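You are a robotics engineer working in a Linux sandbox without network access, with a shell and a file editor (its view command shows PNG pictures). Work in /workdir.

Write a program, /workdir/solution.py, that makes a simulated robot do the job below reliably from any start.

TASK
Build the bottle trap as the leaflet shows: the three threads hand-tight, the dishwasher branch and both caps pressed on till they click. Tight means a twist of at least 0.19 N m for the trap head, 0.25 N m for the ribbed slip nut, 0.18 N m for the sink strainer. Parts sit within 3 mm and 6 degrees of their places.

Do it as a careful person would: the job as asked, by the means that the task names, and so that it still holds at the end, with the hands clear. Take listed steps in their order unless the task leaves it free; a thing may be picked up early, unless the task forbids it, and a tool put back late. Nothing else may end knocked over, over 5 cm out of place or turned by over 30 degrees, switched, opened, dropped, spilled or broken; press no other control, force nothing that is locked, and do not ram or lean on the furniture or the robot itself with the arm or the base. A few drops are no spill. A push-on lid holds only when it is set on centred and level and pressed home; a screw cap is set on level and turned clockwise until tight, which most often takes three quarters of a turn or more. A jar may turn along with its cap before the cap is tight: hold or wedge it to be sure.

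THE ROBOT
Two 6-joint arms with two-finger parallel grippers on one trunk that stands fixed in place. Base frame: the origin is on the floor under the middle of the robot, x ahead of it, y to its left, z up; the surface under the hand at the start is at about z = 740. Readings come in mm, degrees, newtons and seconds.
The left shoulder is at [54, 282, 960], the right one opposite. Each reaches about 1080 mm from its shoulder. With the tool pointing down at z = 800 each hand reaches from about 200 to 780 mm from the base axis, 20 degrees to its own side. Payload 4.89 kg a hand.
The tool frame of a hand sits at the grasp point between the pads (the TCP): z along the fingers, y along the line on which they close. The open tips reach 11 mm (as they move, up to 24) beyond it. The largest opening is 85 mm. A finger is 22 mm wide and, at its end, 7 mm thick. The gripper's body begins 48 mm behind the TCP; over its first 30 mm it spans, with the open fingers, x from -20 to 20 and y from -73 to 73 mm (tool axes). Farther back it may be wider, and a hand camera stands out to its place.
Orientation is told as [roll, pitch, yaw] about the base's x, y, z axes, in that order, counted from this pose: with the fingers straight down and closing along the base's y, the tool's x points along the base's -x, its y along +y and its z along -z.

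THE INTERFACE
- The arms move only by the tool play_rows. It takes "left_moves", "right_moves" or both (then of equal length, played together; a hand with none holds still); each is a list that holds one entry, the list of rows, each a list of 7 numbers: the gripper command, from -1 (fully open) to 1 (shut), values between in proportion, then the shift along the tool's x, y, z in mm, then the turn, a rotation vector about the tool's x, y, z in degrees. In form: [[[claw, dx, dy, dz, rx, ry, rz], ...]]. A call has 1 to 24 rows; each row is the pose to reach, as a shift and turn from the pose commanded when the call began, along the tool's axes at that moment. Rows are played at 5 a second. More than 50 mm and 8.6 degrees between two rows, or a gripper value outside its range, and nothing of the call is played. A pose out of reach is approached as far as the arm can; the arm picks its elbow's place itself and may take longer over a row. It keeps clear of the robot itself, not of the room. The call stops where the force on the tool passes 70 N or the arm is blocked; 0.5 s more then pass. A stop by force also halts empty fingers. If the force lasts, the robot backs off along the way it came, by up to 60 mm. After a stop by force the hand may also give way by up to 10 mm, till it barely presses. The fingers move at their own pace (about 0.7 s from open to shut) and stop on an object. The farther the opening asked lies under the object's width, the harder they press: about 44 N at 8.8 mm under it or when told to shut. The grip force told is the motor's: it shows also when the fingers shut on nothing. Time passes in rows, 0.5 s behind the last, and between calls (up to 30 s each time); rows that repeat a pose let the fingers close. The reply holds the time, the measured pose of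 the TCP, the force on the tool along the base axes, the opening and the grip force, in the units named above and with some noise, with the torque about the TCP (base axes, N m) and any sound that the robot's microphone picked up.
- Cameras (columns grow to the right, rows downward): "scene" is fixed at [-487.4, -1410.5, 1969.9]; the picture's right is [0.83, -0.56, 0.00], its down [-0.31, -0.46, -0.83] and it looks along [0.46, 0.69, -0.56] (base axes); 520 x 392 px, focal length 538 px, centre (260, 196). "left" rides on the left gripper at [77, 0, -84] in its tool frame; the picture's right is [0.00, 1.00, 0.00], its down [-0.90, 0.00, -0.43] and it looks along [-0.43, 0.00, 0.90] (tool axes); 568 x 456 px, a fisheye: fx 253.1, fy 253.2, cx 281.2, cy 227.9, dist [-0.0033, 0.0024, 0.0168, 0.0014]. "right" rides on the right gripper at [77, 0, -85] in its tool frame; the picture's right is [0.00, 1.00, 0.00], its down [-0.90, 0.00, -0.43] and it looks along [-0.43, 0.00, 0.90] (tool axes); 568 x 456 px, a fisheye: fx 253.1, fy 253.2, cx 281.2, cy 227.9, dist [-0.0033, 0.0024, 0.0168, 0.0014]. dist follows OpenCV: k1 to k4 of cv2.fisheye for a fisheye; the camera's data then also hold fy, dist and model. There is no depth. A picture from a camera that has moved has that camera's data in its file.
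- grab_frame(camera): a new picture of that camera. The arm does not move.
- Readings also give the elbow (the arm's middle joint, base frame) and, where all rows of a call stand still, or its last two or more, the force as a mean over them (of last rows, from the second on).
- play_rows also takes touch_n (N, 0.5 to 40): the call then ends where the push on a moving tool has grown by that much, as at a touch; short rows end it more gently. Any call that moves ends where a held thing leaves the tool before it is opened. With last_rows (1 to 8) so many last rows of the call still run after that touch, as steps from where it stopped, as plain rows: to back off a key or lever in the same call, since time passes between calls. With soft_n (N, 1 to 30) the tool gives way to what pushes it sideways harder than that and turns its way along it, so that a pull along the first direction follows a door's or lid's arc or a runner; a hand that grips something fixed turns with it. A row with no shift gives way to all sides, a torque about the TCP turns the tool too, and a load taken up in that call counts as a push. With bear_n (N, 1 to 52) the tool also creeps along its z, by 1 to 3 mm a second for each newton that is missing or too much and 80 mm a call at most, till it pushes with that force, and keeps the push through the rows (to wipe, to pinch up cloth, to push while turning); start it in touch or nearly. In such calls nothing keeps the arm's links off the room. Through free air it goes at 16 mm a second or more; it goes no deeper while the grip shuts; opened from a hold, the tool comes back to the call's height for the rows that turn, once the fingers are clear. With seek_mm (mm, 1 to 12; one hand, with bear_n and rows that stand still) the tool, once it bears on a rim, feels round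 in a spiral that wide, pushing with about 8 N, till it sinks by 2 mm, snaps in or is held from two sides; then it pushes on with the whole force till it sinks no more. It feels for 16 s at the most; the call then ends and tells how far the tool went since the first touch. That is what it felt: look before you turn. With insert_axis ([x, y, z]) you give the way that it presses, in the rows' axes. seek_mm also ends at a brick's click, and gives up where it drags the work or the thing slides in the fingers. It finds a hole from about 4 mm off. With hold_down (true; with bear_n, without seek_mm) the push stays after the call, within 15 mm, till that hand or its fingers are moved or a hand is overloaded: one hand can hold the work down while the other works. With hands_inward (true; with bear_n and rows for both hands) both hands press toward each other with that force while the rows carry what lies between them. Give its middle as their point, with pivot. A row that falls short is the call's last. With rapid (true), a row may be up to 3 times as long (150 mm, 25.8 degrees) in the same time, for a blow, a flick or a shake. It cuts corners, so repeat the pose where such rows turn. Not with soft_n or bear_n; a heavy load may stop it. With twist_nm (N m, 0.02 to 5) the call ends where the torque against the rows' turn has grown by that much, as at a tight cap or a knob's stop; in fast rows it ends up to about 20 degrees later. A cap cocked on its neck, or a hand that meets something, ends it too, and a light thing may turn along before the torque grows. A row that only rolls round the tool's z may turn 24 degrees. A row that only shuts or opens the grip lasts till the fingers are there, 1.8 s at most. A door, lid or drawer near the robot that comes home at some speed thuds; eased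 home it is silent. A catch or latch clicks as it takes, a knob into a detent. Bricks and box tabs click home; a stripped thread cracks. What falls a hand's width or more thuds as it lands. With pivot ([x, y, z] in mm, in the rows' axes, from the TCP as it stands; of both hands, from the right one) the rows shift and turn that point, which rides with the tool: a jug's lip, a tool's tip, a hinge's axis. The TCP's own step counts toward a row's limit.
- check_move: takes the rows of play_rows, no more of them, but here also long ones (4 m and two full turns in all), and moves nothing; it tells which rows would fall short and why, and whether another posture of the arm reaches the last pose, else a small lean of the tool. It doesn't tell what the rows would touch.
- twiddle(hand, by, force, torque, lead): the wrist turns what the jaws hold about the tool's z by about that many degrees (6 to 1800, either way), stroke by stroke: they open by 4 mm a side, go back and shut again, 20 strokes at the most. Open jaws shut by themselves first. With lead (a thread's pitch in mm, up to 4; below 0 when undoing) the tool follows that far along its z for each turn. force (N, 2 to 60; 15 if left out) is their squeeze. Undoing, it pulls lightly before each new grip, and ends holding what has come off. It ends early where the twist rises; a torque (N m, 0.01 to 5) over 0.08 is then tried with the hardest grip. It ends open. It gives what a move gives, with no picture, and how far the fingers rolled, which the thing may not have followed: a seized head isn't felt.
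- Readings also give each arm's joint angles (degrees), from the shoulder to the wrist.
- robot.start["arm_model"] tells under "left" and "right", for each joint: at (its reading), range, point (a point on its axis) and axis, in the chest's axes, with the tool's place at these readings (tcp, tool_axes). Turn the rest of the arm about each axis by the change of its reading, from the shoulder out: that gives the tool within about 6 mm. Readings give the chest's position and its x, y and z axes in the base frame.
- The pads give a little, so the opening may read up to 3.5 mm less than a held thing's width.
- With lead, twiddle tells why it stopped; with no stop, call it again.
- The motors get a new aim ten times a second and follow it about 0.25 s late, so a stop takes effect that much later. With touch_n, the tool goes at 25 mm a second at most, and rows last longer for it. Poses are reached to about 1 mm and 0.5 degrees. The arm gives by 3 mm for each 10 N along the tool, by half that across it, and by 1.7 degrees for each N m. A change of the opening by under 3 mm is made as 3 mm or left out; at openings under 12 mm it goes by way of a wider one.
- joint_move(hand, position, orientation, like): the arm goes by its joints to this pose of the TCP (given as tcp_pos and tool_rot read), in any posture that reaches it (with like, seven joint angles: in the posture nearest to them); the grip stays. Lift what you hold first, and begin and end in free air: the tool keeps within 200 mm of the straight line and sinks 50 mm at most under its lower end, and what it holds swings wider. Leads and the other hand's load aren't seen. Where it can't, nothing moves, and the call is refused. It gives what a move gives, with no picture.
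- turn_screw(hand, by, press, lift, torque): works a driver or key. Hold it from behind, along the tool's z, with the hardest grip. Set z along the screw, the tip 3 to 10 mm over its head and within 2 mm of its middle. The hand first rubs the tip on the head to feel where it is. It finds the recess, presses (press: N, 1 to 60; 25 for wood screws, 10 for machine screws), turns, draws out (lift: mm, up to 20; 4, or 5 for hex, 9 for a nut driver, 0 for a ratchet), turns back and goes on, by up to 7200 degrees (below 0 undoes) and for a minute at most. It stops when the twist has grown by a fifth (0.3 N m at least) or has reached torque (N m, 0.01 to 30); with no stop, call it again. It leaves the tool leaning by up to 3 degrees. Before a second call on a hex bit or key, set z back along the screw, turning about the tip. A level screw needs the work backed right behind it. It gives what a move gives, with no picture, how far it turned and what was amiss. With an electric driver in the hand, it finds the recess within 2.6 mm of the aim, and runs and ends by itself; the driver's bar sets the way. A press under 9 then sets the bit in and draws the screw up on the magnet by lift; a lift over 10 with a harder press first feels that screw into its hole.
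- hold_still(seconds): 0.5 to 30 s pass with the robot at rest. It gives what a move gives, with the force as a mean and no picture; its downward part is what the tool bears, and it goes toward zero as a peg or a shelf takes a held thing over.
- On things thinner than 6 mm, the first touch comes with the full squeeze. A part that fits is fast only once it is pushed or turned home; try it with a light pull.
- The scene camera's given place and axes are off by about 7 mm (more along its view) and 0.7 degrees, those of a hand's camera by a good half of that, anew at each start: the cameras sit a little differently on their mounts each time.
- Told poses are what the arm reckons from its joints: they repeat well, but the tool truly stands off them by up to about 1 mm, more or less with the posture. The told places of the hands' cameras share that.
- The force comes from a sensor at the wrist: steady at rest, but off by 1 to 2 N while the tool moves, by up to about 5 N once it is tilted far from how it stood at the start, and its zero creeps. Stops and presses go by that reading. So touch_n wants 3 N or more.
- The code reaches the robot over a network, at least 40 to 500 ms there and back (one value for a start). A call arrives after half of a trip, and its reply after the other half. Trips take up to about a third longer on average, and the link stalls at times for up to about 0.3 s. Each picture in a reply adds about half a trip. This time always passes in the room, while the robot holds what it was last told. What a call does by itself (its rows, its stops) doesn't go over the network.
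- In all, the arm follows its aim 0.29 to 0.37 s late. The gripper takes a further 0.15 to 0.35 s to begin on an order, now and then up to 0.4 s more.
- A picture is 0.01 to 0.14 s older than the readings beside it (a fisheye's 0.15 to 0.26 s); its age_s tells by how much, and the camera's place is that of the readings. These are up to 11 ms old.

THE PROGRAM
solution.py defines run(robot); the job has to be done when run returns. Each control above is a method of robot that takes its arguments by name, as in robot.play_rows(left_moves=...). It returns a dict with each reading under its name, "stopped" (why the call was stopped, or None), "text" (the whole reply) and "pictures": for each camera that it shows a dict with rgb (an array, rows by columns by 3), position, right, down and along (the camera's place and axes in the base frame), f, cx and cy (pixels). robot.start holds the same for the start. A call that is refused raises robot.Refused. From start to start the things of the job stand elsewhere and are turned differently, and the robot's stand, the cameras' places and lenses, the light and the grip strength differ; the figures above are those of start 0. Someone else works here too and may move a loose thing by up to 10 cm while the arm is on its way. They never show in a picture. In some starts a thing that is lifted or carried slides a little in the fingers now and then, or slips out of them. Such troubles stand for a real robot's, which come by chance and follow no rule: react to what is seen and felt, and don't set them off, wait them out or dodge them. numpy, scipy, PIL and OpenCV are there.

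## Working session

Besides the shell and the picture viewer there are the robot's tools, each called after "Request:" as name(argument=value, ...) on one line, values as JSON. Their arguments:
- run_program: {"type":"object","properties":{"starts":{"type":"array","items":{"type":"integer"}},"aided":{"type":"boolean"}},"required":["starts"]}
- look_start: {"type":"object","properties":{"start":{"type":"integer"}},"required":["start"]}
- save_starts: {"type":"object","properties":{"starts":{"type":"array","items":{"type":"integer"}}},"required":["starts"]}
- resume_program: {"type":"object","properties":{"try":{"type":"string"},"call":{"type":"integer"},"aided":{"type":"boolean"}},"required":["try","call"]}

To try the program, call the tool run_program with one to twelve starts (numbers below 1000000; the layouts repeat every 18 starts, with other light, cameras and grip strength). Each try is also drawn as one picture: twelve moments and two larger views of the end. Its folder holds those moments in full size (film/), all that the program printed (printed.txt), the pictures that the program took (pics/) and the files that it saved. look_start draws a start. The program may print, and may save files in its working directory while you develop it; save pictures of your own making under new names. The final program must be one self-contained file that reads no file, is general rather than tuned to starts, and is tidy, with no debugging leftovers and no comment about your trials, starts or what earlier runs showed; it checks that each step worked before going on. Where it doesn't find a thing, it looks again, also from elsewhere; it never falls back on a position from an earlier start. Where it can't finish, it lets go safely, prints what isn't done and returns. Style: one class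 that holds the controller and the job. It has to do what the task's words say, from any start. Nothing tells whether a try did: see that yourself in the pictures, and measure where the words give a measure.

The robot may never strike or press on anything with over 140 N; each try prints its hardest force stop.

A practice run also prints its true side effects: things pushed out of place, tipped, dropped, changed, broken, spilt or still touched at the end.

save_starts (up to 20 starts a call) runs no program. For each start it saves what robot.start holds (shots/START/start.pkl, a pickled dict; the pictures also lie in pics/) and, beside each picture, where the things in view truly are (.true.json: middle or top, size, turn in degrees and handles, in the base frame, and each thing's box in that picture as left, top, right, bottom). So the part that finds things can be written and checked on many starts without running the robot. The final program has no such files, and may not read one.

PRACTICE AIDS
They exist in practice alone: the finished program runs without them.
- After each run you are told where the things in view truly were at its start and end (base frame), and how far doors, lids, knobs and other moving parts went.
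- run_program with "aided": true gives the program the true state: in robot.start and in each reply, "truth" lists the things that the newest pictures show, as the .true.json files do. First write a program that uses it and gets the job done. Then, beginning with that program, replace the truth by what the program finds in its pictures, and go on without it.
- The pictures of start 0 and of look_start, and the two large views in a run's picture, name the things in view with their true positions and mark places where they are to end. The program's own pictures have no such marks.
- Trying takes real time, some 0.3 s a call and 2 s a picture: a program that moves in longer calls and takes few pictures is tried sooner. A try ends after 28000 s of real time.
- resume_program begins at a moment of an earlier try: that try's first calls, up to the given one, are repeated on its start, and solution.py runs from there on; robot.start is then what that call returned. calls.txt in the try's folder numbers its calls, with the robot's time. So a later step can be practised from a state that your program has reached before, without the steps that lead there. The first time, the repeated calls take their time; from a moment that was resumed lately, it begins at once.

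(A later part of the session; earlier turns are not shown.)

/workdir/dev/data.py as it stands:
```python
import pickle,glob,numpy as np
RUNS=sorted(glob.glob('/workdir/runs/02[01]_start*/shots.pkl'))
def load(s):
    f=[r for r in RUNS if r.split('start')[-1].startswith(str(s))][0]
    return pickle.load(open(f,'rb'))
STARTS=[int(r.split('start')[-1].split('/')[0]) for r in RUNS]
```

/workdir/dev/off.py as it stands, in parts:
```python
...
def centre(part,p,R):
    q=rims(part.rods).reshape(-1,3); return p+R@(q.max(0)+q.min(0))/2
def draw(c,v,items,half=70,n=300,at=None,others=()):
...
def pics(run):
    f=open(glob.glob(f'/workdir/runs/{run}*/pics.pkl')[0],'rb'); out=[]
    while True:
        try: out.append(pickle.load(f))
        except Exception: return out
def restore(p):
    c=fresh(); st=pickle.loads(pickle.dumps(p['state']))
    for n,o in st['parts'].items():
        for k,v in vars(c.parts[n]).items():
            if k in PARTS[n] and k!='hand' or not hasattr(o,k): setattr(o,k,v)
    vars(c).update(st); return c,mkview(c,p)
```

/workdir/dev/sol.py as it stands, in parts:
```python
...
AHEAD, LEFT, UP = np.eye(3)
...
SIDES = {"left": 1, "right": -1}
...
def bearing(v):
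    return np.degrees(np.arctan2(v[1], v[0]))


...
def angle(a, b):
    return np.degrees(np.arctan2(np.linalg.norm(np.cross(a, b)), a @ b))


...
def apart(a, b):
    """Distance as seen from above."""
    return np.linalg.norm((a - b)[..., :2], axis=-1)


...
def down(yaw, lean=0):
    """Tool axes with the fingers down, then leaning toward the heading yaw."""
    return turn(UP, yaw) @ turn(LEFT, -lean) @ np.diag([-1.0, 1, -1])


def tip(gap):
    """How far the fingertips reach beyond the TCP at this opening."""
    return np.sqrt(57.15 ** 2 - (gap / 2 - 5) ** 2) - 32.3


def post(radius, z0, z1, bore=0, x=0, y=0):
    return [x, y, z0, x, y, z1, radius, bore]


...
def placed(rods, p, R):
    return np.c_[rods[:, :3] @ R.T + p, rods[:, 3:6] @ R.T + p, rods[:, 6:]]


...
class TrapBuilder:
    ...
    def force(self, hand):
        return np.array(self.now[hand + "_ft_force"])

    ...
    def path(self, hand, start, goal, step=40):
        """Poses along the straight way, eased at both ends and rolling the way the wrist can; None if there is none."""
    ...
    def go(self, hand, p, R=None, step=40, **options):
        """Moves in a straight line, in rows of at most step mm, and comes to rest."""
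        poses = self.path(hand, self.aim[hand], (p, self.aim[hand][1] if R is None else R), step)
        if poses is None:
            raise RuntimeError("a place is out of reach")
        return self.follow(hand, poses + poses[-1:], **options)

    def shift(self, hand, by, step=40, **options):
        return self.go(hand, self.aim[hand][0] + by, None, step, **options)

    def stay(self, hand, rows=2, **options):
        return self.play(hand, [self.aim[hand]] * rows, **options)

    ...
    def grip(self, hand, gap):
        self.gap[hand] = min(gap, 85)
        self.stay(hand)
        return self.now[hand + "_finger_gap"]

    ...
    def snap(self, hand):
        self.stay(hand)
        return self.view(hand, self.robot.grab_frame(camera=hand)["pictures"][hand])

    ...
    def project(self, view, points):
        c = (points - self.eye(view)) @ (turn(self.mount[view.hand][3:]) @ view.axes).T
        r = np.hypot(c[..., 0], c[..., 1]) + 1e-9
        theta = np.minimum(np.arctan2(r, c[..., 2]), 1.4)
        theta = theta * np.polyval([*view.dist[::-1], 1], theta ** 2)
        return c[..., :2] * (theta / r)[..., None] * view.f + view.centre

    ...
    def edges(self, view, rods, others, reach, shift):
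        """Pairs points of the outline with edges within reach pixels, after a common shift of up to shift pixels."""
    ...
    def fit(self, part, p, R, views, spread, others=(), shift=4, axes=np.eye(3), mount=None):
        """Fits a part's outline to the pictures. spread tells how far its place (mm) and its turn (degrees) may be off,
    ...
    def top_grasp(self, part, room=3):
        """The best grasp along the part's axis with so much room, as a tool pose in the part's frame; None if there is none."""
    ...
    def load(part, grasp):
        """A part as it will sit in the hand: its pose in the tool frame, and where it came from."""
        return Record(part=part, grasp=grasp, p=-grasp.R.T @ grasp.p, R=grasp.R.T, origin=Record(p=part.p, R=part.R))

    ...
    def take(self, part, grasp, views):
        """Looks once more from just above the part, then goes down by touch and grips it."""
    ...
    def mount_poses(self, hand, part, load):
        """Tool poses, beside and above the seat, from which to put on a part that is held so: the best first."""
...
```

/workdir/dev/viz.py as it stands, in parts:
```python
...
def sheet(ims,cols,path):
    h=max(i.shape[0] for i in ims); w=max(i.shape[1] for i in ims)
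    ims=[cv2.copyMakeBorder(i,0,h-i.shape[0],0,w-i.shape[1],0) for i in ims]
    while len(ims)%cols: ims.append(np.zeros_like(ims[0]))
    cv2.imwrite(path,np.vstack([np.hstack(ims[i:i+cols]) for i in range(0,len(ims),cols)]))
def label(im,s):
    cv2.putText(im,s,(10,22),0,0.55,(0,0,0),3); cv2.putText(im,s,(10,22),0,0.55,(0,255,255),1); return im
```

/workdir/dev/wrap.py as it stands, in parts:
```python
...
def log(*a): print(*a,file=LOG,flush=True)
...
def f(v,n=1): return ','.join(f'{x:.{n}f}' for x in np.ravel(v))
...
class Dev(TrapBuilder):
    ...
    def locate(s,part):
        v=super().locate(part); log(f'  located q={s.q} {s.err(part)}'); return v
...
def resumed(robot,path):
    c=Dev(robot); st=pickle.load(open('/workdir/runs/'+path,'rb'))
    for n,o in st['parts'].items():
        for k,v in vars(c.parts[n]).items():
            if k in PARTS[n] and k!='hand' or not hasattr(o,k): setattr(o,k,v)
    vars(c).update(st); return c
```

Request:
resume_program(try="023_start197", call=163, aided=true)

```text
start 197: the program crashed; ended at 482 s after 113 calls; force stops 0; side effects: none; picture: runs/024_start197/film.png
truly, at the start (base frame, mm): catch cup middle [568.0, 183.0, 785.0], turned 66.0 degrees; bowl seal middle [595.0, 400.0, 763.0], turned -90.0 degrees; vent float middle [823.0, 386.0, 764.0], turned 60.0 degrees; dip tube middle [768.0, -189.0, 834.0], turned 31.0 degrees; slip washer middle [585.0, 10.0, 764.0], turned -90.0 degrees; strainer gasket middle [685.0, -150.0, 763.0], turned -90.0 degrees; strainer insert middle [565.0, 96.0, 770.0], turned -117.0 degrees; trap head middle [759.0, 424.0, 775.0], turned -96.0 degrees; vent cap middle [718.0, 516.0, 758.0], turned -12.0 degrees; ribbed slip nut middle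 [601.0, -72.0, 763.0], turned 4.0 degrees; dishwasher branch middle [685.0, -40.0, 779.0], turned -90.0 degrees; spigot cap middle [536.0, -183.0, 762.0], turned -155.0 degrees; sink strainer middle [780.0, 25.0, 772.0], turned -116.0 degrees; trap bowl stand middle [735.0, 150.0, 791.0], turned -90.0 degrees; trap parts board middle [790.0, 150.0, 761.0], turned -90.0 degrees; leaflet middle [939.0, 150.0, 885.0], turned -90.0 degrees
truly, at the end (base frame, mm): catch cup middle [735.0, 149.0, 807.0], turned -155.0 degrees; bowl seal middle [594.0, 400.0, 764.0], turned -92.0 degrees; vent float middle [823.0, 386.0, 764.0], turned 60.0 degrees; dip tube middle [768.0, -189.0, 834.0], turned 31.0 degrees; slip washer middle [585.0, 10.0, 764.0], turned -90.0 degrees; strainer gasket middle [685.0, -150.0, 763.0], turned -90.0 degrees; strainer insert middle [565.0, 96.0, 770.0], turned -117.0 degrees; trap head middle [759.0, 424.0, 775.0], turned -96.0 degrees; vent cap middle [718.0, 516.0, 758.0], turned -12.0 degrees; ribbed slip nut middle [601.0, -72.0, 763.0], turned 4.0 degrees; dishwasher branch middle [685.0, -40.0, 779.0], turned -90.0 degrees; spigot cap middle [536.0, -183.0, 762.0], turned -155.0 degrees; sink strainer middle [780.0, 25.0, 772.0], turned -116.0 degrees; trap bowl stand middle [735.0, 150.0, 791.0], turned -90.0 degrees; trap parts board middle [790.0, 150.0, 761.0], turned -90.0 degrees; orange t-shirt middle [909.0, 622.0, 772.0], its own corners (two of the hem, then the upper outer ends) [[905.0, 701.0, 741.0], [913.0, 629.0, 741.0], [811.0, 573.0, 741.0], [986.0, 677.0, 741.0]], the middle of its top edge [887.0, 538.0, 745.0], 20% lying open
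Traceback (most recent call last):
  File "solution.py", line 14, in run
    c.shift(h,20*UP,step=4); read('lifted'); c.tag='lifted'; c.snap(h)
    ~~~~~~~^^^^^^^^^^^^^^^^
  File "/workdir/dev/sol.py", line 390, in shift
    return self.go(hand, self.aim[hand][0] + by, None, step, **options)
           ~~~~~~~^^^^^^^^^^^^^^^^^^^^^^^^^^^^^^^^^^^^^^^^^^^^^^^^^^^^^
  File "/workdir/dev/sol.py", line 387, in go
    return self.follow(hand, poses + poses[-1:], **options)
           ~~~~~~~~~~~^^^^^^^^^^^^^^^^^^^^^^^^^^^^^^^^^^^^^
  File "/workdir/dev/wrap.py", line 55, in follow
    r=super().follow(hand,poses,**o)
  File "/workdir/dev/sol.py", line 375, in follow
    stopped = self.play(hand, poses[i:i + 20], **options)
  File "/workdir/dev/sol.py", line 363, in play
    raise RuntimeError("it slipped out of the fingers")
RuntimeError: it slipped out of the fingers
```

```bash
cd /workdir; cat runs/024_start197/log.txt; cd dev; cat > /tmp/a.py <<'E'
from off import *
P=pics('024_'); ims=[]
for p in P[3:]:
    ims.append(label(cv2.resize(p['rgb'][200:400,180:380,::-1],(300,300),interpolation=cv2.INTER_CUBIC),p['tag']))
cv2.imwrite('/tmp/a.png',np.vstack([np.hstack(ims[:5]),np.hstack(ims[5:10])]))
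E
PYTHONPATH=. python3 /tmp/a.py; cat viz.py | head -30
```

```text
  located q=0.70+0.70 err=0.1,-0.1,0.4 t0/0
50 50.40,0.08 0.00,0.04
49.67 49.70,0.23 0.00,0.15
49.33 49.70,0.13 0.00,0.05
49.33 49.70,0.07 0.00,0.07
49.0 49.70,2.65 0.00,0.29
49.0 49.70,0.65 0.00,0.26
48.67 49.70,3.28 0.00,0.29
48.33 49.70,3.75 0.00,0.53
47.33 49.70,7.53 0.00,0.21
46.33 49.70,16.40 0.00,0.36
   STOP 113 stopped in row 5 (left hand): the held thing left the tool; the commanded pose is now the measured one
import numpy as np, cv2, pickle
def proj(p,X):
    X=np.asarray(X,float); A=np.array([p['right'],p['down'],p['along']])
    c=(X-p['position'])@A.T
    r=np.hypot(c[...,0],c[...,1])+1e-12; th=np.arctan2(r,c[...,2]); k=p['dist']; t2=th*th
    td=th*(1+t2*(k[0]+t2*(k[1]+t2*(k[2]+t2*k[3]))))
    return np.stack([p['f']*td*c[...,0]/r+p['cx'],p['fy']*td*c[...,1]/r+p['cy']],-1)
def crop(p,t,half=50,n=440,grid=True):
    t=np.array(t,float); v=t-p['position']; v/=np.linalg.norm(v)
    r=-np.array(p['right']); r=r-v*(r@v); r/=np.linalg.norm(r); d=np.cross(v,r)
    a=np.linspace(-half,half,n)
    X=t+a[None,:,None]*r+a[:,None,None]*d
    uv=proj(p,X).astype(np.float32)
    im=cv2.remap(p['rgb'],uv[...,0],uv[...,1],cv2.INTER_CUBIC)[...,::-1].copy()
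    def P(X):
        X=np.asarray(X,float)-p['position']; D=np.linalg.norm(t-p['position']); s=D/(X@v)
        return np.stack([(X@r)*s,(X@d)*s],-1)/half*(n-1)/2+(n-1)/2
    if grid:
        for k in range(-int(half//10),int(half//10)+1):
            u=int(round((k*10/half+1)*(n-1)/2)); cv2.line(im,(u,0),(u,6),(0,0,255),1); cv2.line(im,(0,u),(6,u),(0,0,255),1)
    return im,P
def sheet(ims,cols,path):
    h=max(i.shape[0] for i in ims); w=max(i.shape[1] for i in ims)
    ims=[cv2.copyMakeBorder(i,0,h-i.shape[0],0,w-i.shape[1],0) for i in ims]
    while len(ims)%cols: ims.append(np.zeros_like(ims[0]))
    cv2.imwrite(path,np.vstack([np.hstack(ims[i:i+cols]) for i in range(0,len(ims),cols)]))
def label(im,s):
    cv2.putText(im,s,(10,22),0,0.55,(0,0,0),3); cv2.putText(im,s,(10,22),0,0.55,(0,255,255),1); return imTraceback (most recent call last):
  File "/tmp/a.py", line 1, in <module>
    from off import *
  File "/workdir/dev/off.py", line 3, in <module>
    import pickle,time,cv2,numpy as np
ModuleNotFoundError: No module named 'cv2'
```

View /tmp/a.png

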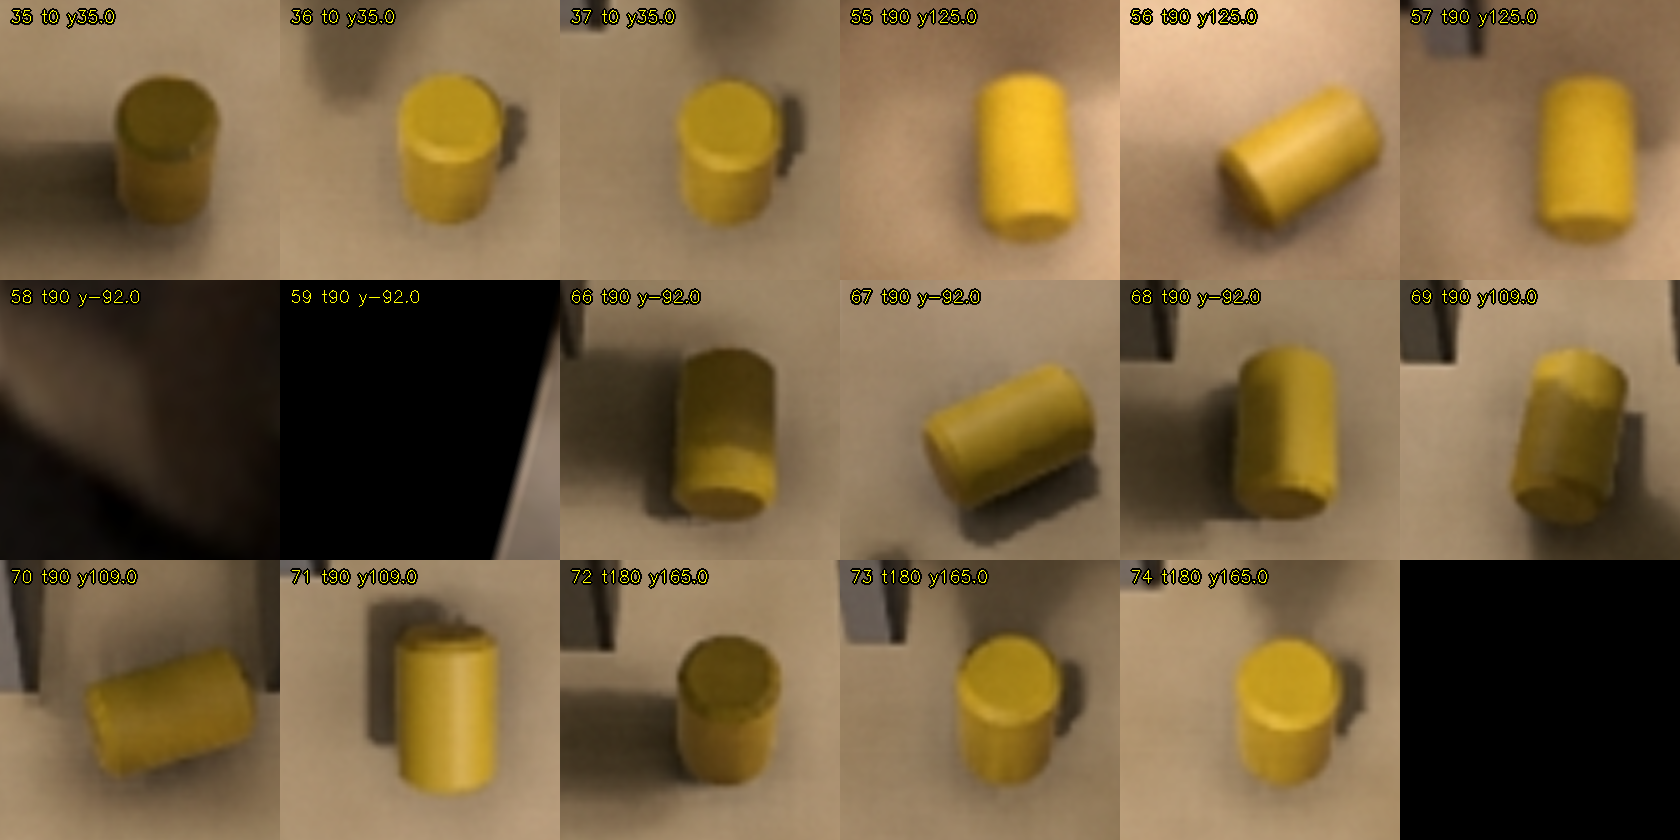

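```bash
cd /workdir/dev; echo $PYTHONPATH; sed -i '1i import sys; sys.path.insert(0,"/workdir/dev")' /tmp/a.py; python3 /tmp/a.py
```

```text
(no output)
```

View /tmp/a.png

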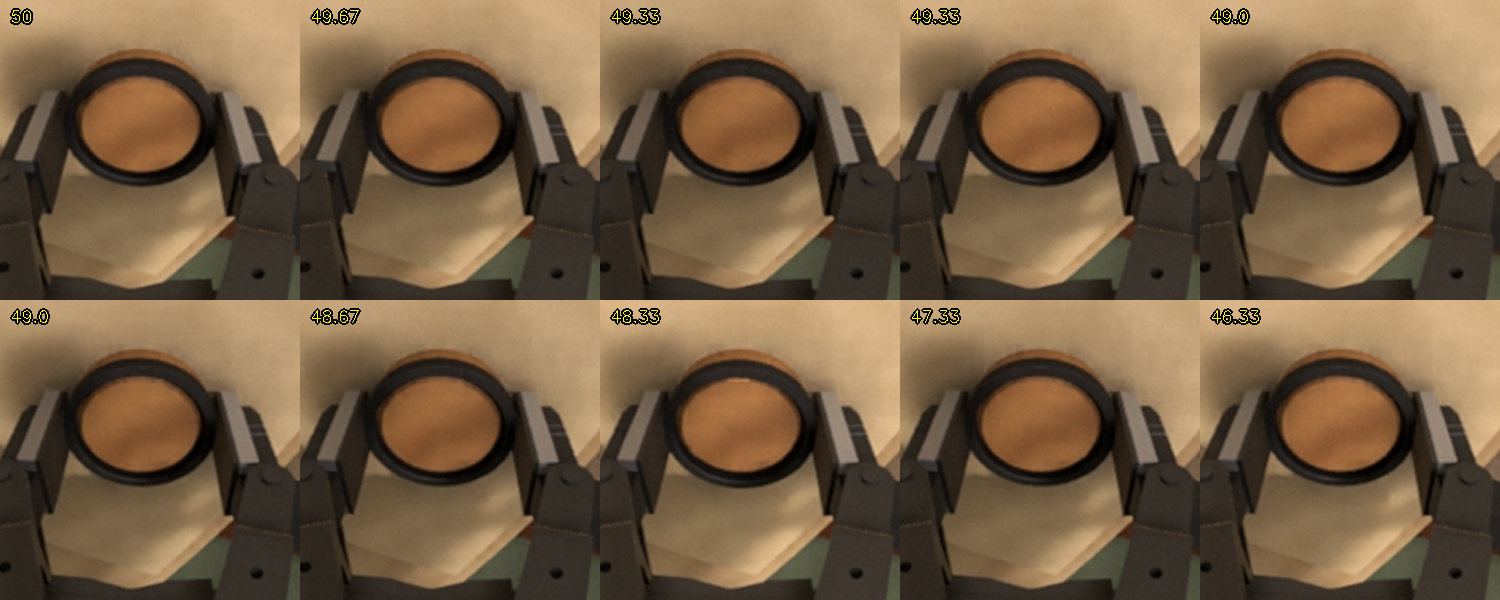

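```bash
cd /workdir; cat > solution.py <<'E'
import sys; sys.path.insert(0,'/workdir/dev')
from wrap import *
def run(robot):
    c=resumed(robot,'023_start197/state_163.pkl'); part=c.parts['bowl seal']
    views=c.locate(part); g=c.top_grasp(part); c.close_on=lambda *a:None
    c.take(part,g,views); h=part.hand; low=c.aim[h][0]
    def read(tag):
        r=[]
        for i in range(3):
            c.stay(h,1); r.append((c.now[h+'_finger_gap'],c.now[h+'_finger_force']))
        log(tag,f(np.mean(r,0),2),f(np.std(r,0),2),f(c.force(h)))
    for ask in (49.0,49.0,48.67,48.33,48.0,47.33):
        c.grip(h,56); c.grip(h,ask); read(ask)
        try: c.shift(h,12*UP,step=3)
        except RuntimeError as e: log(e)
        read('  up'); c.tag=str(ask); c.snap(h); t=c.robot.T['bowl seal']; log('  ',t['centre'],t['size'],t['tilt'])
        try: c.go(h,low,step=2,touch_n=4)
        except RuntimeError as e: log(e)
        read('  down'); c.grip(h,56); c.go(h,low); c.tag='back';c.snap(h)
E
```

```text
(no output)
```

Request:
resume_program(try="023_start197", call=163, aided=true)

```text
start 197: the program ran to its end; ended at 508 s after 126 calls; force stops 0; side effects: none; picture: runs/025_start197/film.png
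truly, at the start (base frame, mm): catch cup middle [568.0, 183.0, 785.0], turned 66.0 degrees; bowl seal middle [595.0, 400.0, 763.0], turned -90.0 degrees; vent float middle [823.0, 386.0, 764.0], turned 60.0 degrees; dip tube middle [768.0, -189.0, 834.0], turned 31.0 degrees; slip washer middle [585.0, 10.0, 764.0], turned -90.0 degrees; strainer gasket middle [685.0, -150.0, 763.0], turned -90.0 degrees; strainer insert middle [565.0, 96.0, 770.0], turned -117.0 degrees; trap head middle [759.0, 424.0, 775.0], turned -96.0 degrees; vent cap middle [718.0, 516.0, 758.0], turned -12.0 degrees; ribbed slip nut middle [601.0, -72.0, 763.0], turned 4.0 degrees; dishwasher branch middle [685.0, -40.0, 779.0], turned -90.0 degrees; spigot cap middle [536.0, -183.0, 762.0], turned -155.0 degrees; sink strainer middle [780.0, 25.0, 772.0], turned -116.0 degrees; trap bowl stand middle [735.0, 150.0, 791.0], turned -90.0 degrees; trap parts board middle [790.0, 150.0, 761.0], turned -90.0 degrees; leaflet middle [939.0, 150.0, 885.0], turned -90.0 degrees
truly, at the end (base frame, mm): catch cup middle [735.0, 149.0, 807.0], turned -155.0 degrees; bowl seal middle [594.0, 399.0, 763.0], turned -93.0 degrees; vent float middle [823.0, 386.0, 764.0], turned 60.0 degrees; dip tube middle [768.0, -189.0, 834.0], turned 31.0 degrees; slip washer middle [585.0, 10.0, 764.0], turned -90.0 degrees; strainer gasket middle [685.0, -150.0, 763.0], turned -90.0 degrees; strainer insert middle [565.0, 96.0, 770.0], turned -117.0 degrees; trap head middle [759.0, 424.0, 775.0], turned -96.0 degrees; vent cap middle [718.0, 516.0, 758.0], turned -12.0 degrees; ribbed slip nut middle [601.0, -72.0, 763.0], turned 4.0 degrees; dishwasher branch middle [685.0, -40.0, 779.0], turned -90.0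 degrees; spigot cap middle [536.0, -183.0, 762.0], turned -155.0 degrees; sink strainer middle [780.0, 25.0, 772.0], turned -116.0 degrees; trap bowl stand middle [735.0, 150.0, 791.0], turned -90.0 degrees; trap parts board middle [790.0, 150.0, 761.0], turned -90.0 degrees; orange t-shirt middle [909.0, 622.0, 772.0], its own corners (two of the hem, then the upper outer ends) [[905.0, 701.0, 741.0], [913.0, 629.0, 741.0], [811.0, 573.0, 741.0], [986.0, 677.0, 741.0]], the middle of its top edge [887.0, 538.0, 745.0], 20% lying open
```

```bash
cd /workdir; cat runs/025_start197/log.txt; cat > /tmp/a.py <<'E'
import sys; sys.path.insert(0,"/workdir/dev")
from off import *
P=pics(sys.argv[1]); ims=[]
for p in P[3:]:
    ims.append(label(cv2.resize(p['rgb'][200:400,180:380,::-1],(250,250),interpolation=cv2.INTER_CUBIC),p['tag']))
sheet(ims,6,'/tmp/a.png')
E
python3 /tmp/a.py 025_
```

```text
  located q=0.68+0.69 err=0.2,-0.0,0.4 t0/0
49.0 49.70,0.07 0.00,0.05 -0.1,-0.5,0.5
  up 49.70,0.07 0.00,0.05 -0.5,0.2,0.0
   [595.0, 400.0, 763.0] [50.0, 50.0, 6.0] 0
  down 49.70,0.07 0.00,0.05 -0.3,0.1,0.3
49.0 49.70,0.10 0.00,0.00 -0.3,0.1,0.3
  up 49.70,0.10 0.00,0.00 -0.4,0.5,0.1
   [595.0, 400.0, 763.0] [50.0, 50.0, 6.0] 0
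  down 49.70,0.03 0.00,0.05 -0.5,0.5,0.3
48.67 49.20,1.80 0.00,0.08 -0.3,0.6,0.1
  up 48.80,0.37 0.00,0.17 -0.3,-0.2,-0.2
   [595.0, 400.0, 774.0] [50.0, 50.0, 6.0] 0
  down 49.20,1.80 0.00,0.16 -0.3,-0.3,0.9
48.33 49.20,0.70 0.00,0.41 -0.6,-0.3,0.9
  up 49.20,0.53 0.00,0.17 -0.6,0.0,0.2
   [595.0, 400.0, 775.0] [50.0, 50.0, 6.0] 0
  down 49.20,0.23 0.00,0.21 -0.3,-0.4,0.5
48.0 49.20,3.23 0.00,0.17 0.0,-0.4,0.7
  up 48.10,0.03 0.00,0.05 -0.2,-0.3,-0.2
   [595.0, 400.0, 763.0] [50.0, 50.0, 6.0] 0
  down 49.20,3.47 0.00,0.26 -0.4,0.0,0.2
47.33 48.80,7.97 0.00,0.40 -0.3,0.1,0.4
   STOP 113 stopped in row 4 (left hand): the held thing left the tool; the commanded pose is now the measured one
it slipped out of the fingers
  up 49.20,9.03 0.00,0.12 -0.6,-0.1,-0.3
   [594.0, 399.0, 764.0] [50.0, 50.0, 6.0] 1
  down 49.20,8.97 0.00,0.42 -0.2,-0.1,0.4
```

View /tmp/a.png

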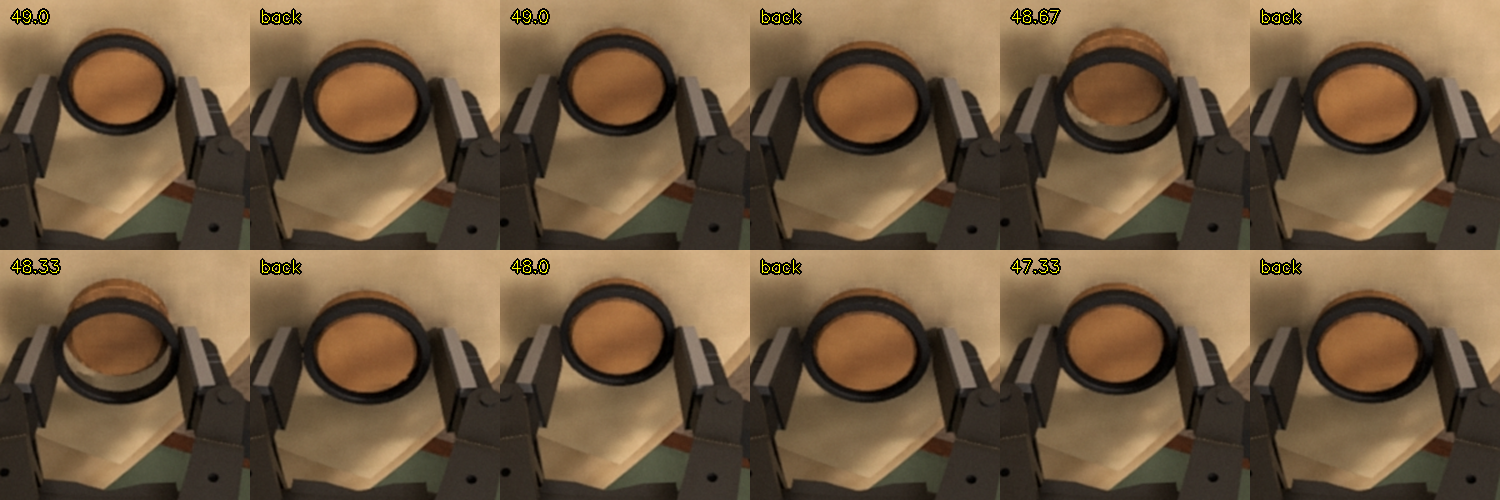

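```bash
cd /workdir; grep -h "^== \|lineup" runs/023_start1{85,94,97}/log.txt | grep -B1 lineup | grep -v '^--' | cut -c1-125 | awk '/^==/{n=$2" "$3} /lineup/{print n":"$0}' | grep -v "seal\|gasket"; cat > /tmp/b.py <<'E'
import sys; sys.path.insert(0,"/workdir/dev")
from off import *
ims=[]
for run in sys.argv[2:]:
  for p in pics(run):
    if 'line_up' in p['where'] and any(k in p['tag'] for k in sys.argv[1].split(',')):
        c,v=restore(p); h=c.held[v.hand]; part=c.parts[p['tag']]
        P,R=v.tcp+v.R@h.p,v.R@h.R
        ims.append(label(draw(c,v,[(part,P,R)],half=50,n=360),run[-3:]+p['tag']))
sheet(ims[:12],4,'/tmp/a.png')
E
python3 /tmp/b.py "spigot,vent cap" 023_start185 023_start194 023_start197
```

```text
catch cup:  lineup held d=0.1,-0.1,0.0 tilt=0.0 true d=1,1,0 t0 seat d=-0.1,0.3 sup=0.66,0.76,0.89,0.84 tint=0.58
trap head:  lineup held d=0.1,0.5,0.0 tilt=0.0 true d=1,-0,0 t0 seat d=-0.4,0.1 sup=0.80,0.80,0.90,0.79 tint=0.30
vent float:  lineup held d=-0.9,-0.2,0.0 tilt=0.0 true d=0,0,1 t0 seat d=0.0,-0.0 sup=0.87,0.87,0.79,0.84 tint=0.81
vent cap:  lineup held d=-2.3,-0.3,-0.0 tilt=0.0 true d=-1,0,-0 t1 seat d=0.0,0.0 sup=0.63,0.57,0.55,0.58 tint=0.91
vent cap:  lineup held d=-2.0,-0.2,-0.0 tilt=0.0 true d=-1,-0,-0 t0 seat d=0.3,0.5 sup=0.55,0.58,0.74,0.65 tint=0.95
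dip tube:  lineup held d=1.8,-0.1,0.0 tilt=0.1 true d=1,-1,0 t0 seat d=-1.4,0.3 sup=0.62,0.66,0.78,0.70 tint=0.55
slip washer:  lineup held d=1.7,0.3,0.0 tilt=0.0 true d=2,-0,0 t0 seat d=0.3,0.5 sup=0.60,0.61,0.85,0.86 tint=0.47
ribbed slip:  lineup held d=-1.8,0.9,0.0 tilt=0.0 true d=-1,0,0 t1 seat d=-0.6,0.0 sup=0.64,0.67,0.84,0.84 tint=0.76
dishwasher branch:  lineup held d=-0.7,0.7,-0.0 tilt=0.0 true d=-1,-0,1 t0 seat d=2.5,-1.0 sup=0.69,0.71,0.72,0.72 tint=0.77
spigot cap:  lineup held d=3.0,-0.2,0.0 tilt=0.0 true d=1,-0,1 t0 seat d=0.0,0.0 sup=0.76,0.70,0.44,0.40 tint=0.99
spigot cap:  lineup held d=1.3,0.0,0.0 tilt=0.0 true d=-0,-0,0 t1 seat d=0.2,0.5 sup=0.54,0.52,0.78,0.77 tint=0.96
sink strainer:  lineup held d=-1.0,0.2,0.0 tilt=0.0 true d=-1,0,0 t0 seat d=-0.5,0.2 sup=0.48,0.51,0.70,0.63 tint=0.44
strainer insert:  lineup held d=0.1,0.2,0.0 tilt=0.0 true d=-0,-0,0 t1 seat d=1.0,-0.3 sup=0.61,0.61,0.57,0.55 tint=0.55
catch cup:  lineup held d=-0.3,-0.5,0.0 tilt=0.0 true d=1,-0,1 t1 seat d=0.2,0.0 sup=0.66,0.77,0.91,0.86 tint=0.52
trap head:  lineup held d=1.9,-0.1,0.0 tilt=0.0 true d=1,-0,2 t2 seat d=-0.5,0.3 sup=0.58,0.66,0.90,0.87 tint=0.31
vent float:  lineup held d=-0.7,-0.1,-0.0 tilt=0.0 true d=0,-0,0 t0 seat d=0.0,-0.1 sup=0.78,0.80,0.83,0.83 tint=0.85
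vent cap:  lineup held d=-1.1,0.2,0.0 tilt=0.0 true d=-0,0,1 t0 seat d=0.3,0.4 sup=0.59,0.62,0.78,0.69 tint=0.93
dip tube:  lineup held d=-1.8,-0.6,0.0 tilt=0.4 true d=-1,0,1 t0 seat d=1.0,-0.0 sup=0.66,0.66,0.72,0.71 tint=0.77
dip tube:  lineup held d=-3.4,-0.7,-0.0 tilt=1.0 true d=-1,1,0 t1 seat d=0.1,-0.2 sup=0.67,0.70,0.75,0.72 tint=0.76
dip tube:  lineup held d=-4.8,-0.5,-0.0 tilt=0.5 true d=-2,1,-0 t1 seat d=0.0,0.0 sup=0.68,0.79,0.61,0.62 tint=0.80
dip tube:  lineup held d=-1.2,0.8,0.0 tilt=0.1 true d=-1,1,1 t0 seat d=-0.1,0.4 sup=0.58,0.59,0.73,0.68 tint=0.79
dip tube:  lineup held d=-5.2,0.7,-0.0 tilt=0.8 true d=-2,1,0 t2 seat d=0.0,0.0 sup=0.66,0.76,0.62,0.61 tint=0.76
dip tube:  lineup held d=-1.2,0.1,0.0 tilt=0.1 true d=-1,1,0 t0 seat d=0.6,-0.1 sup=0.69,0.70,0.69,0.67 tint=0.79
slip washer:  lineup held d=-0.6,0.0,0.0 tilt=0.0 true d=0,0,1 t0 seat d=0.4,0.2 sup=0.56,0.60,0.82,0.82 tint=0.35
ribbed slip:  lineup held d=-0.1,-0.3,0.0 tilt=0.0 true d=-0,-0,-0 t0 seat d=-0.8,-0.3 sup=0.55,0.64,0.80,0.80 tint=0.96
dishwasher branch:  lineup held d=-0.3,-0.2,0.0 tilt=0.0 true d=-1,1,1 t0 seat d=0.3,0.7 sup=0.61,0.67,0.72,0.73 tint=0.89
spigot cap:  lineup held d=-1.5,0.1,0.2 tilt=4.4 true d=0,0,0 t0 seat d=0.0,0.0 sup=0.58,0.68,0.48,0.66 tint=0.97
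spigot cap:  lineup held d=-2.6,0.3,0.2 tilt=4.6 true d=-1,1,1 t0 seat d=0.0,0.0 sup=0.87,0.73,0.51,0.62 tint=0.99
spigot cap:  lineup held d=-1.6,0.0,0.2 tilt=4.3 true d=-0,0,1 t0 seat d=0.0,0.0 sup=0.88,0.67,0.46,0.64 tint=0.99
spigot cap:  lineup held d=-2.3,-0.1,0.3 tilt=4.4 true d=0,1,1 t1 seat d=0.0,0.0 sup=0.87,0.73,0.45,0.64 tint=0.97
spigot cap:  lineup held d=-0.8,-0.0,0.2 tilt=4.3 true d=1,0,0 t1 seat d=0.0,0.0 sup=0.88,0.68,0.49,0.67 tint=0.98
catch cup:  lineup held d=-0.8,-0.9,0.0 tilt=0.0 true d=0,-1,1 t0 seat d=0.3,-0.1 sup=0.62,0.80,0.92,0.89 tint=0.56
trap head:  lineup held d=-0.6,-0.2,0.0 tilt=0.0 true d=0,-0,1 t0 seat d=-0.2,0.5 sup=0.78,0.79,0.90,0.82 tint=0.35
vent float:  lineup held d=0.1,-0.7,0.0 tilt=0.0 true d=1,-0,1 t1 seat d=0.1,-0.2 sup=0.77,0.78,0.79,0.85 tint=0.80
vent cap:  lineup held d=-1.2,-0.5,-0.0 tilt=4.1 true d=0,-1,1 t1 seat d=0.0,0.0 sup=0.61,0.62,0.58,0.65 tint=0.97
vent cap:  lineup held d=-0.1,-1.0,0.0 tilt=0.0 true d=1,-0,1 t0 seat d=-0.1,0.3 sup=0.57,0.57,0.74,0.70 tint=0.97
```

View /tmp/a.png

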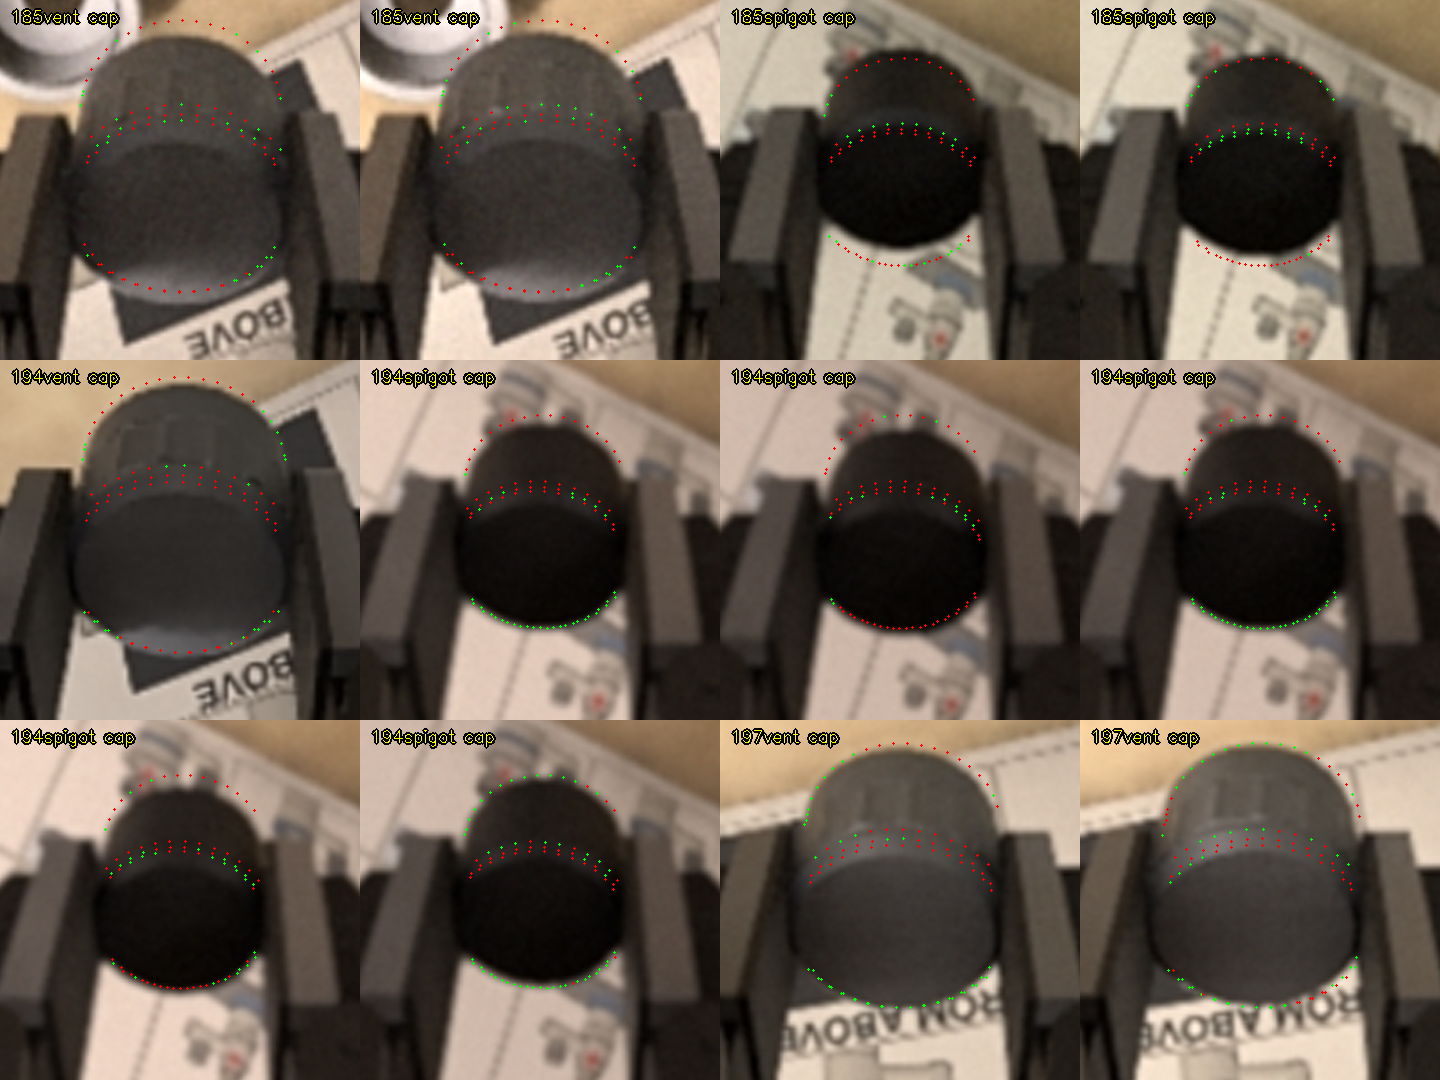

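```bash
cd /workdir; cat > /tmp/c.py <<'E'
import sys; sys.path.insert(0,"/workdir/dev")
from off import *
import itertools
name=sys.argv[1]; D=[]
for run in ('023_start185','023_start194','023_start197','022_start194'):
  for p in pics(run):
    if 'line_up' in p['where'] and p['tag']==name:
        c,v=restore(p); D.append((c,v))
print(len(D))
def ev(rods,show=False):
    out=[]
    for c,v in D:
        h=c.held[v.hand]; part=Record(rods=np.array(rods,float)); P,R=v.tcp+v.R@h.p,v.R@h.R
        a=c.fit(part,P,R,[v],[5,1.5,0.3,.01,.01,2],shift=7,axes=v.R)
        m=c.edges(v,placed(part.rods,a.p,a.R),(),1,0); e=(c.project(v,m.points)*m.normal).sum(1)-m.target
        sc=(m.weight*np.exp(-(e/0.7)**2)).mean()
        out.append((sc,((a.p-P)@v.R)[0],((v.T[name]['centre']-centre(part,P,R))@v.R)[0]))
        if show:
            b=c.fit(part,P,R,[v],[5,1.5,0.5,1,8,2],shift=7,axes=v.R); print(np.round(out[-1],2),round(a.support,2),round(b.support,2),round(angle(b.R[:,2],R[:,2]),1))
    return np.mean(out,0)
x=np.array({'spigot cap':[12.4,19,11.5,20],'vent cap':[15.4,24.5,14,26]}[name])
mk=lambda x:[post(x[0],0,x[1],9),post(x[2],x[1],x[3])]
best=ev(mk(x))[0]
for step in (0.6,0.6,0.3,0.3):
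    for i in range(3):
        for s in (-1,1):
            while True:
                y=x.copy(); y[i]+=s*step; e=ev(mk(y))[0]
                if e>best: best,x=e,y
                else: break
    print(x,best)
ev(mk(x),True)
E
export OMP_NUM_THREADS=1; (python3 /tmp/c.py "spigot cap" >/tmp/c1 &  python3 /tmp/c.py "vent cap" > /tmp/c2; wait); cat /tmp/c1 /tmp/c2
```

```text
7
[11.8 18.4 11.5 20. ] 0.4716331980117753
[11.8 18.4 11.5 20. ] 0.4716331980117753
[11.8 18.1 11.5 20. ] 0.47401641765928765
[11.8 18.1 11.5 20. ] 0.47401641765928765
[0.45 2.64 1.41] 0.6 0.59 0.9
[ 0.47  1.49 -0.05] 0.59 0.6 2.1
[ 0.48 -0.48  0.25] 0.61 0.6 1.2
[ 0.44 -1.54 -0.8 ] 0.57 0.55 1.1
[ 0.46 -0.55 -0.2 ] 0.59 0.59 0.3
[ 0.49 -1.11  0.18] 0.62 0.62 1.4
[0.53 0.26 1.18] 0.63 0.65 0.9
5
[15.4 24.5 13.4 26. ] 0.4697161721936515
[15.4 23.9 13.4 26. ] 0.4926310788765466
[15.4 23.9 13.4 26. ] 0.4926310788765466
[15.4 23.9 13.4 26. ] 0.4926310788765466
[ 0.41 -2.44 -0.44] 0.58 0.58 0.2
[ 0.42 -2.08 -0.85] 0.6 0.59 0.4
[ 0.47 -1.13 -0.07] 0.62 0.62 0.2
[ 0.58 -0.95  0.51] 0.7 0.69 0.7
[ 0.58 -0.29  0.85] 0.7 0.7 0.5
```

```bash
cd /workdir; sed -n '/== vent cap/,$p' runs/023_start197/log.txt | cut -c1-140 | head -50; cat > /tmp/e.py <<'E'
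import sys; sys.path.insert(0,"/workdir/dev")
from off import *
P=pics('023_start197'); p=P[-1]; c,v=restore(p)
print({n:o.fitter for n,o in c.parts.items()})
part=c.parts['dip tube']; grasp = Record(p=(part.grip[0] + tip(part.grip[1])) * UP, R=down(0))
for h in SIDES: print(h,[(np.round(a),round(bearing(-b[:,0]))) for a,b in c.mount_poses(h,part,c.load(part,grasp))])
E
python3 /tmp/e.py
```

```text
== vent cap call 390 pic 70 t=825.9
  located q=0.65+0.34 err=-1.6,1.2,-3.3 t83/27
  grip room=6 slant=70 w=30.8 g=30.4/37.4 F=-1.0,-0.6,3.5
  put down vent cap -31,315,-0 lean 0 dz=6.2
  located q=0.81+0.68 err=0.5,-0.6,0.7 t89/90
  grip room=12 slant=50 w=30.8 g=30.4/38.3 F=-0.4,1.5,0.3
  put down vent cap -16,300,-0 lean 0 dz=0.6
  located q=0.74+0.66 err=-0.1,-0.3,0.4 t0/0
  grip room=20 slant=0 w=30.8 g=30.4/37.0 F=0.1,0.1,0.7
  lineup held d=-1.2,-0.5,-0.0 tilt=4.1 true d=0,-1,1 t1 seat d=0.0,0.0 sup=0.61,0.62,0.58,0.65 tint=0.97
!! The vent cap: it has slid in the fingers.
  put down vent cap -16,300,-0 lean 0 dz=1.7
  located q=0.71+0.63 err=0.1,0.1,0.5 t0/0
  grip room=20 slant=0 w=30.8 g=30.8/35.1 F=-0.6,0.5,0.7
  lineup held d=-0.1,-1.0,0.0 tilt=0.0 true d=1,-0,1 t0 seat d=-0.1,0.3 sup=0.57,0.57,0.74,0.70 tint=0.97
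  lowered z=129.9 want 129.7 touch F=-0.4,0.0,1.9 
  push True tips=141.7
  inspect True d=-0.3,0.4,1.0 t=1.4 sup=0.67 tint=0.83 err=0.3,-0.7,0.1 t0/0 [880.0, 906.0]
== dip tube call 535 pic 98 t=1129.7
  located q=0.66+0.73 err=-0.3,-0.4,0.9 t0/0
  grip room=20 slant=0 w=32.0 g=32.0/41.6 F=0.4,0.4,0.4
  put down dip tube 30,-195,0 lean 0 dz=0.3
  located q=0.41+0.90 err=0.3,-0.6,0.9 t0/0
  grip room=20 slant=0 w=32.0 g=31.3/41.8 F=0.0,-0.1,0.6
!! The dip tube: its seat is out of reach.
  put down dip tube 31,-196,0 lean 0 dz=-0.0
  located q=0.42+0.84 err=0.4,-0.5,1.0 t0/0
  grip room=20 slant=0 w=32.0 g=31.5/42.5 F=-0.6,-0.1,0.8
!! The dip tube: its seat is out of reach.
  put down dip tube 31,-196,1 lean 0 dz=0.0
  located q=0.52+0.84 err=-0.1,-0.6,1.1 t0/0
  grip room=20 slant=0 w=32.0 g=31.3/42.1 F=0.0,-0.2,0.2
!! The dip tube: its seat is out of reach.
  put down dip tube 33,-195,1 lean 0 dz=-0.2
  located q=0.41+0.85 err=0.7,0.2,0.9 t0/0
  grip room=20 slant=0 w=32.0 g=31.5/42.1 F=-0.4,-0.1,0.7
!! The dip tube: its seat is out of reach.
  put down dip tube 35,-194,0 lean 0 dz=0.5
  located q=0.41+0.84 err=0.1,-0.4,1.1 t0/0
  grip room=20 slant=0 w=32.0 g=31.3/42.1 F=-0.5,0.3,1.1
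!! The dip tube: its seat is out of reach.
  put down dip tube 35,-193,1 lean 0 dz=0.2
  located q=0.52+0.85 err=0.3,-0.2,1.1 t0/0
  grip room=20 slant=0 w=32.0 g=32.0/41.4 F=-0.6,0.5,0.2
!! The dip tube: its seat is out of reach.
  put down dip tube 35,-193,1 lean 0 dz=0.6
!! Stopped: the dip tube would not go on.
!! Not done: dip tube, slip washer, ribbed slip nut, dishwasher branch, spigot cap, strainer gasket, sink strainer, strainer insert.
end 695 1490.3 cpu 131
{'catch cup': 'left', 'bowl seal': 'left', 'trap head': 'left', 'vent float': 'left', 'vent cap': 'left', 'dip tube': 'left', 'slip washer': 'left', 'ribbed slip nut': 'left', 'dishwasher branch': 'left', 'spigot cap': 'left', 'strainer gasket': 'left', 'sink strainer': 'left', 'strainer insert': 'left'}
left [(array([ 774.,  139., 1079.]), -15), (array([ 776.,  150., 1079.]), 0), (array([ 770.,  130., 1079.]), -30), (array([ 774.,  160., 1079.]), 15), (array([ 764.,  121., 1079.]), -45), (array([ 770.,  170., 1079.]), 30), (array([ 756.,  115., 1079.]), -60), (array([ 764.,  178., 1079.]), 45), (array([ 746.,  111., 1079.]), -75), (array([ 756.,  184., 1079.]), 60), (array([ 736.,  110., 1079.]), -90), (array([ 746.,  188., 1079.]), 75), (array([ 725.,  111., 1079.]), -105), (array([ 736.,  190., 1079.]), 90), (array([ 716.,  115., 1079.]), -120), (array([ 725.,  188., 1079.]), 105), (array([ 707.,  121., 1079.]), -135), (array([ 716.,  184., 1079.]), 120), (array([ 701.,  129., 1079.]), -150), (array([ 707.,  178., 1079.]), 135), (array([ 697.,  139., 1079.]), -165), (array([ 701.,  169., 1079.]), 150)]
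right []
```

```bash
cd /workdir; for d in runs/02[23]_start*; do echo $d; grep -B3 -A3 "slipped" $d/log.txt | cut -c1-110 | grep -v HEARD; done; sed -n '/== spigot/,$p' runs/023_start194/log.txt | tail -12 | cut -c1-120
```

```text
runs/022_start180
runs/022_start194
  lineup held d=-0.3,-0.2,3.6 tilt=0.0 host d=-0.2,-0.1 sup=0.75,0.69,0.65 tint=0.80
   STOP 340 stopped in row 4 (left hand): the held thing left the tool; the commanded pose is now the measured
!! The vent float: it slipped out of the fingers.
!! The vent float: it is not on the trap.
  located q=0.84+0.63 err=0.6,-0.5,0.7 t88/90
  grip room=13 slant=90 w=14.8 g=14.3/18.9 F=0.4,-0.1,-1.0
   STOP 389 stopped in row 10 (right hand): the held thing left the tool; the commanded pose is now the measur
!! The vent float: it slipped out of the fingers.
  located q=0.86+0.61 err=0.3,-0.3,2.1 t110/90
  grip room=14 slant=110 w=14.8 g=13.9/17.6 F=0.9,0.1,0.3
  put down vent float -21,153,15 lean 110 dz=-0.4
runs/023_start180
runs/023_start185
runs/023_start194
  grip room=20 slant=0 w=57.8 g=57.7/38.7 F=-0.1,0.1,0.3
   STOP 128 stopped in row 6 (right hand): the held thing left the tool; the commanded pose is now the measure
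!! The sink strainer: it slipped out of the fingers.
  located q=0.65+0.48 err=1.0,-0.1,0.2 t0/0
  grip room=20 slant=0 w=57.8 g=57.4/38.7 F=-0.2,-0.3,0.0
  put down sink strainer -165,90,-0 lean 0 dz=0.6
--
  grip room=17 slant=0 w=24.8 g=24.8/40.0 F=0.3,0.8,-0.7
   STOP 731 stopped in row 14 (right hand): the held thing left the tool; the commanded pose is now the measur
!! The spigot cap: it slipped out of the fingers.
!! Stopped: the spigot cap would not go on.
!! Not done: spigot cap, strainer gasket, sink strainer, strainer insert.
end 735 1429.0 cpu 90
runs/023_start197
  grip room=20 slant=0 w=41.6 g=41.6/19.6 F=-0.1,0.4,0.3
   STOP 73 stopped in row 10 (left hand): the held thing left the tool; the commanded pose is now the measured
!! The catch cup: it slipped out of the fingers.
!! The catch cup: it is not on the trap.
  located q=0.86+0.65 err=0.4,0.6,-0.6 t90/90
  grip room=14 slant=50 w=41.6 g=40.7/20.2 F=-0.4,0.4,1.0
  grip room=16 slant=0 w=24.8 g=24.8/40.3 F=0.5,0.5,-0.4
  lineup held d=-0.8,-0.0,0.2 tilt=4.3 true d=1,0,0 t1 seat d=0.0,0.0 sup=0.88,0.68,0.49,0.67 tint=0.98
!! The spigot cap: it has slid in the fingers.
  put down spigot cap -165,-270,-0 lean 0 dz=-1.1
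  located q=0.75+0.66 err=1.2,-0.5,0.3 t0/0
  grip room=17 slant=0 w=24.8 g=24.8/40.0 F=0.3,0.8,-0.7
   STOP 731 stopped in row 14 (right hand): the held thing left the tool; the commanded pose is now the measured one
   HEARD 731 : thud
!! The spigot cap: it slipped out of the fingers.
!! Stopped: the spigot cap would not go on.
!! Not done: spigot cap, strainer gasket, sink strainer, strainer insert.
end 735 1429.0 cpu 90
```

```bash
cd /workdir; cat > /tmp/e.py <<'E'
import sys; sys.path.insert(0,"/workdir/dev")
from off import *
P=pics('023_start180'); ims=[]
for p in P[26:44]:
    c,v=restore(p)
    if apart(v.position,c.stand.p)<130: ims.append(cv2.resize(p['rgb'][30:330,120:440,::-1],None,fx=1.5,fy=1.5))
for run in ('023_start185','023_start194','023_start197'):
  for p in [p for p in pics(run) if 'inspect' in p['where'] and p['tag']=='vent cap'][:1]: ims.append(cv2.resize(p['rgb'][30:330,120:440,::-1],None,fx=1.5,fy=1.5))
sheet(ims[:3]+ims[-3:],3,'/tmp/a.png')
E
python3 /tmp/e.py
```

```text
(no output)
```

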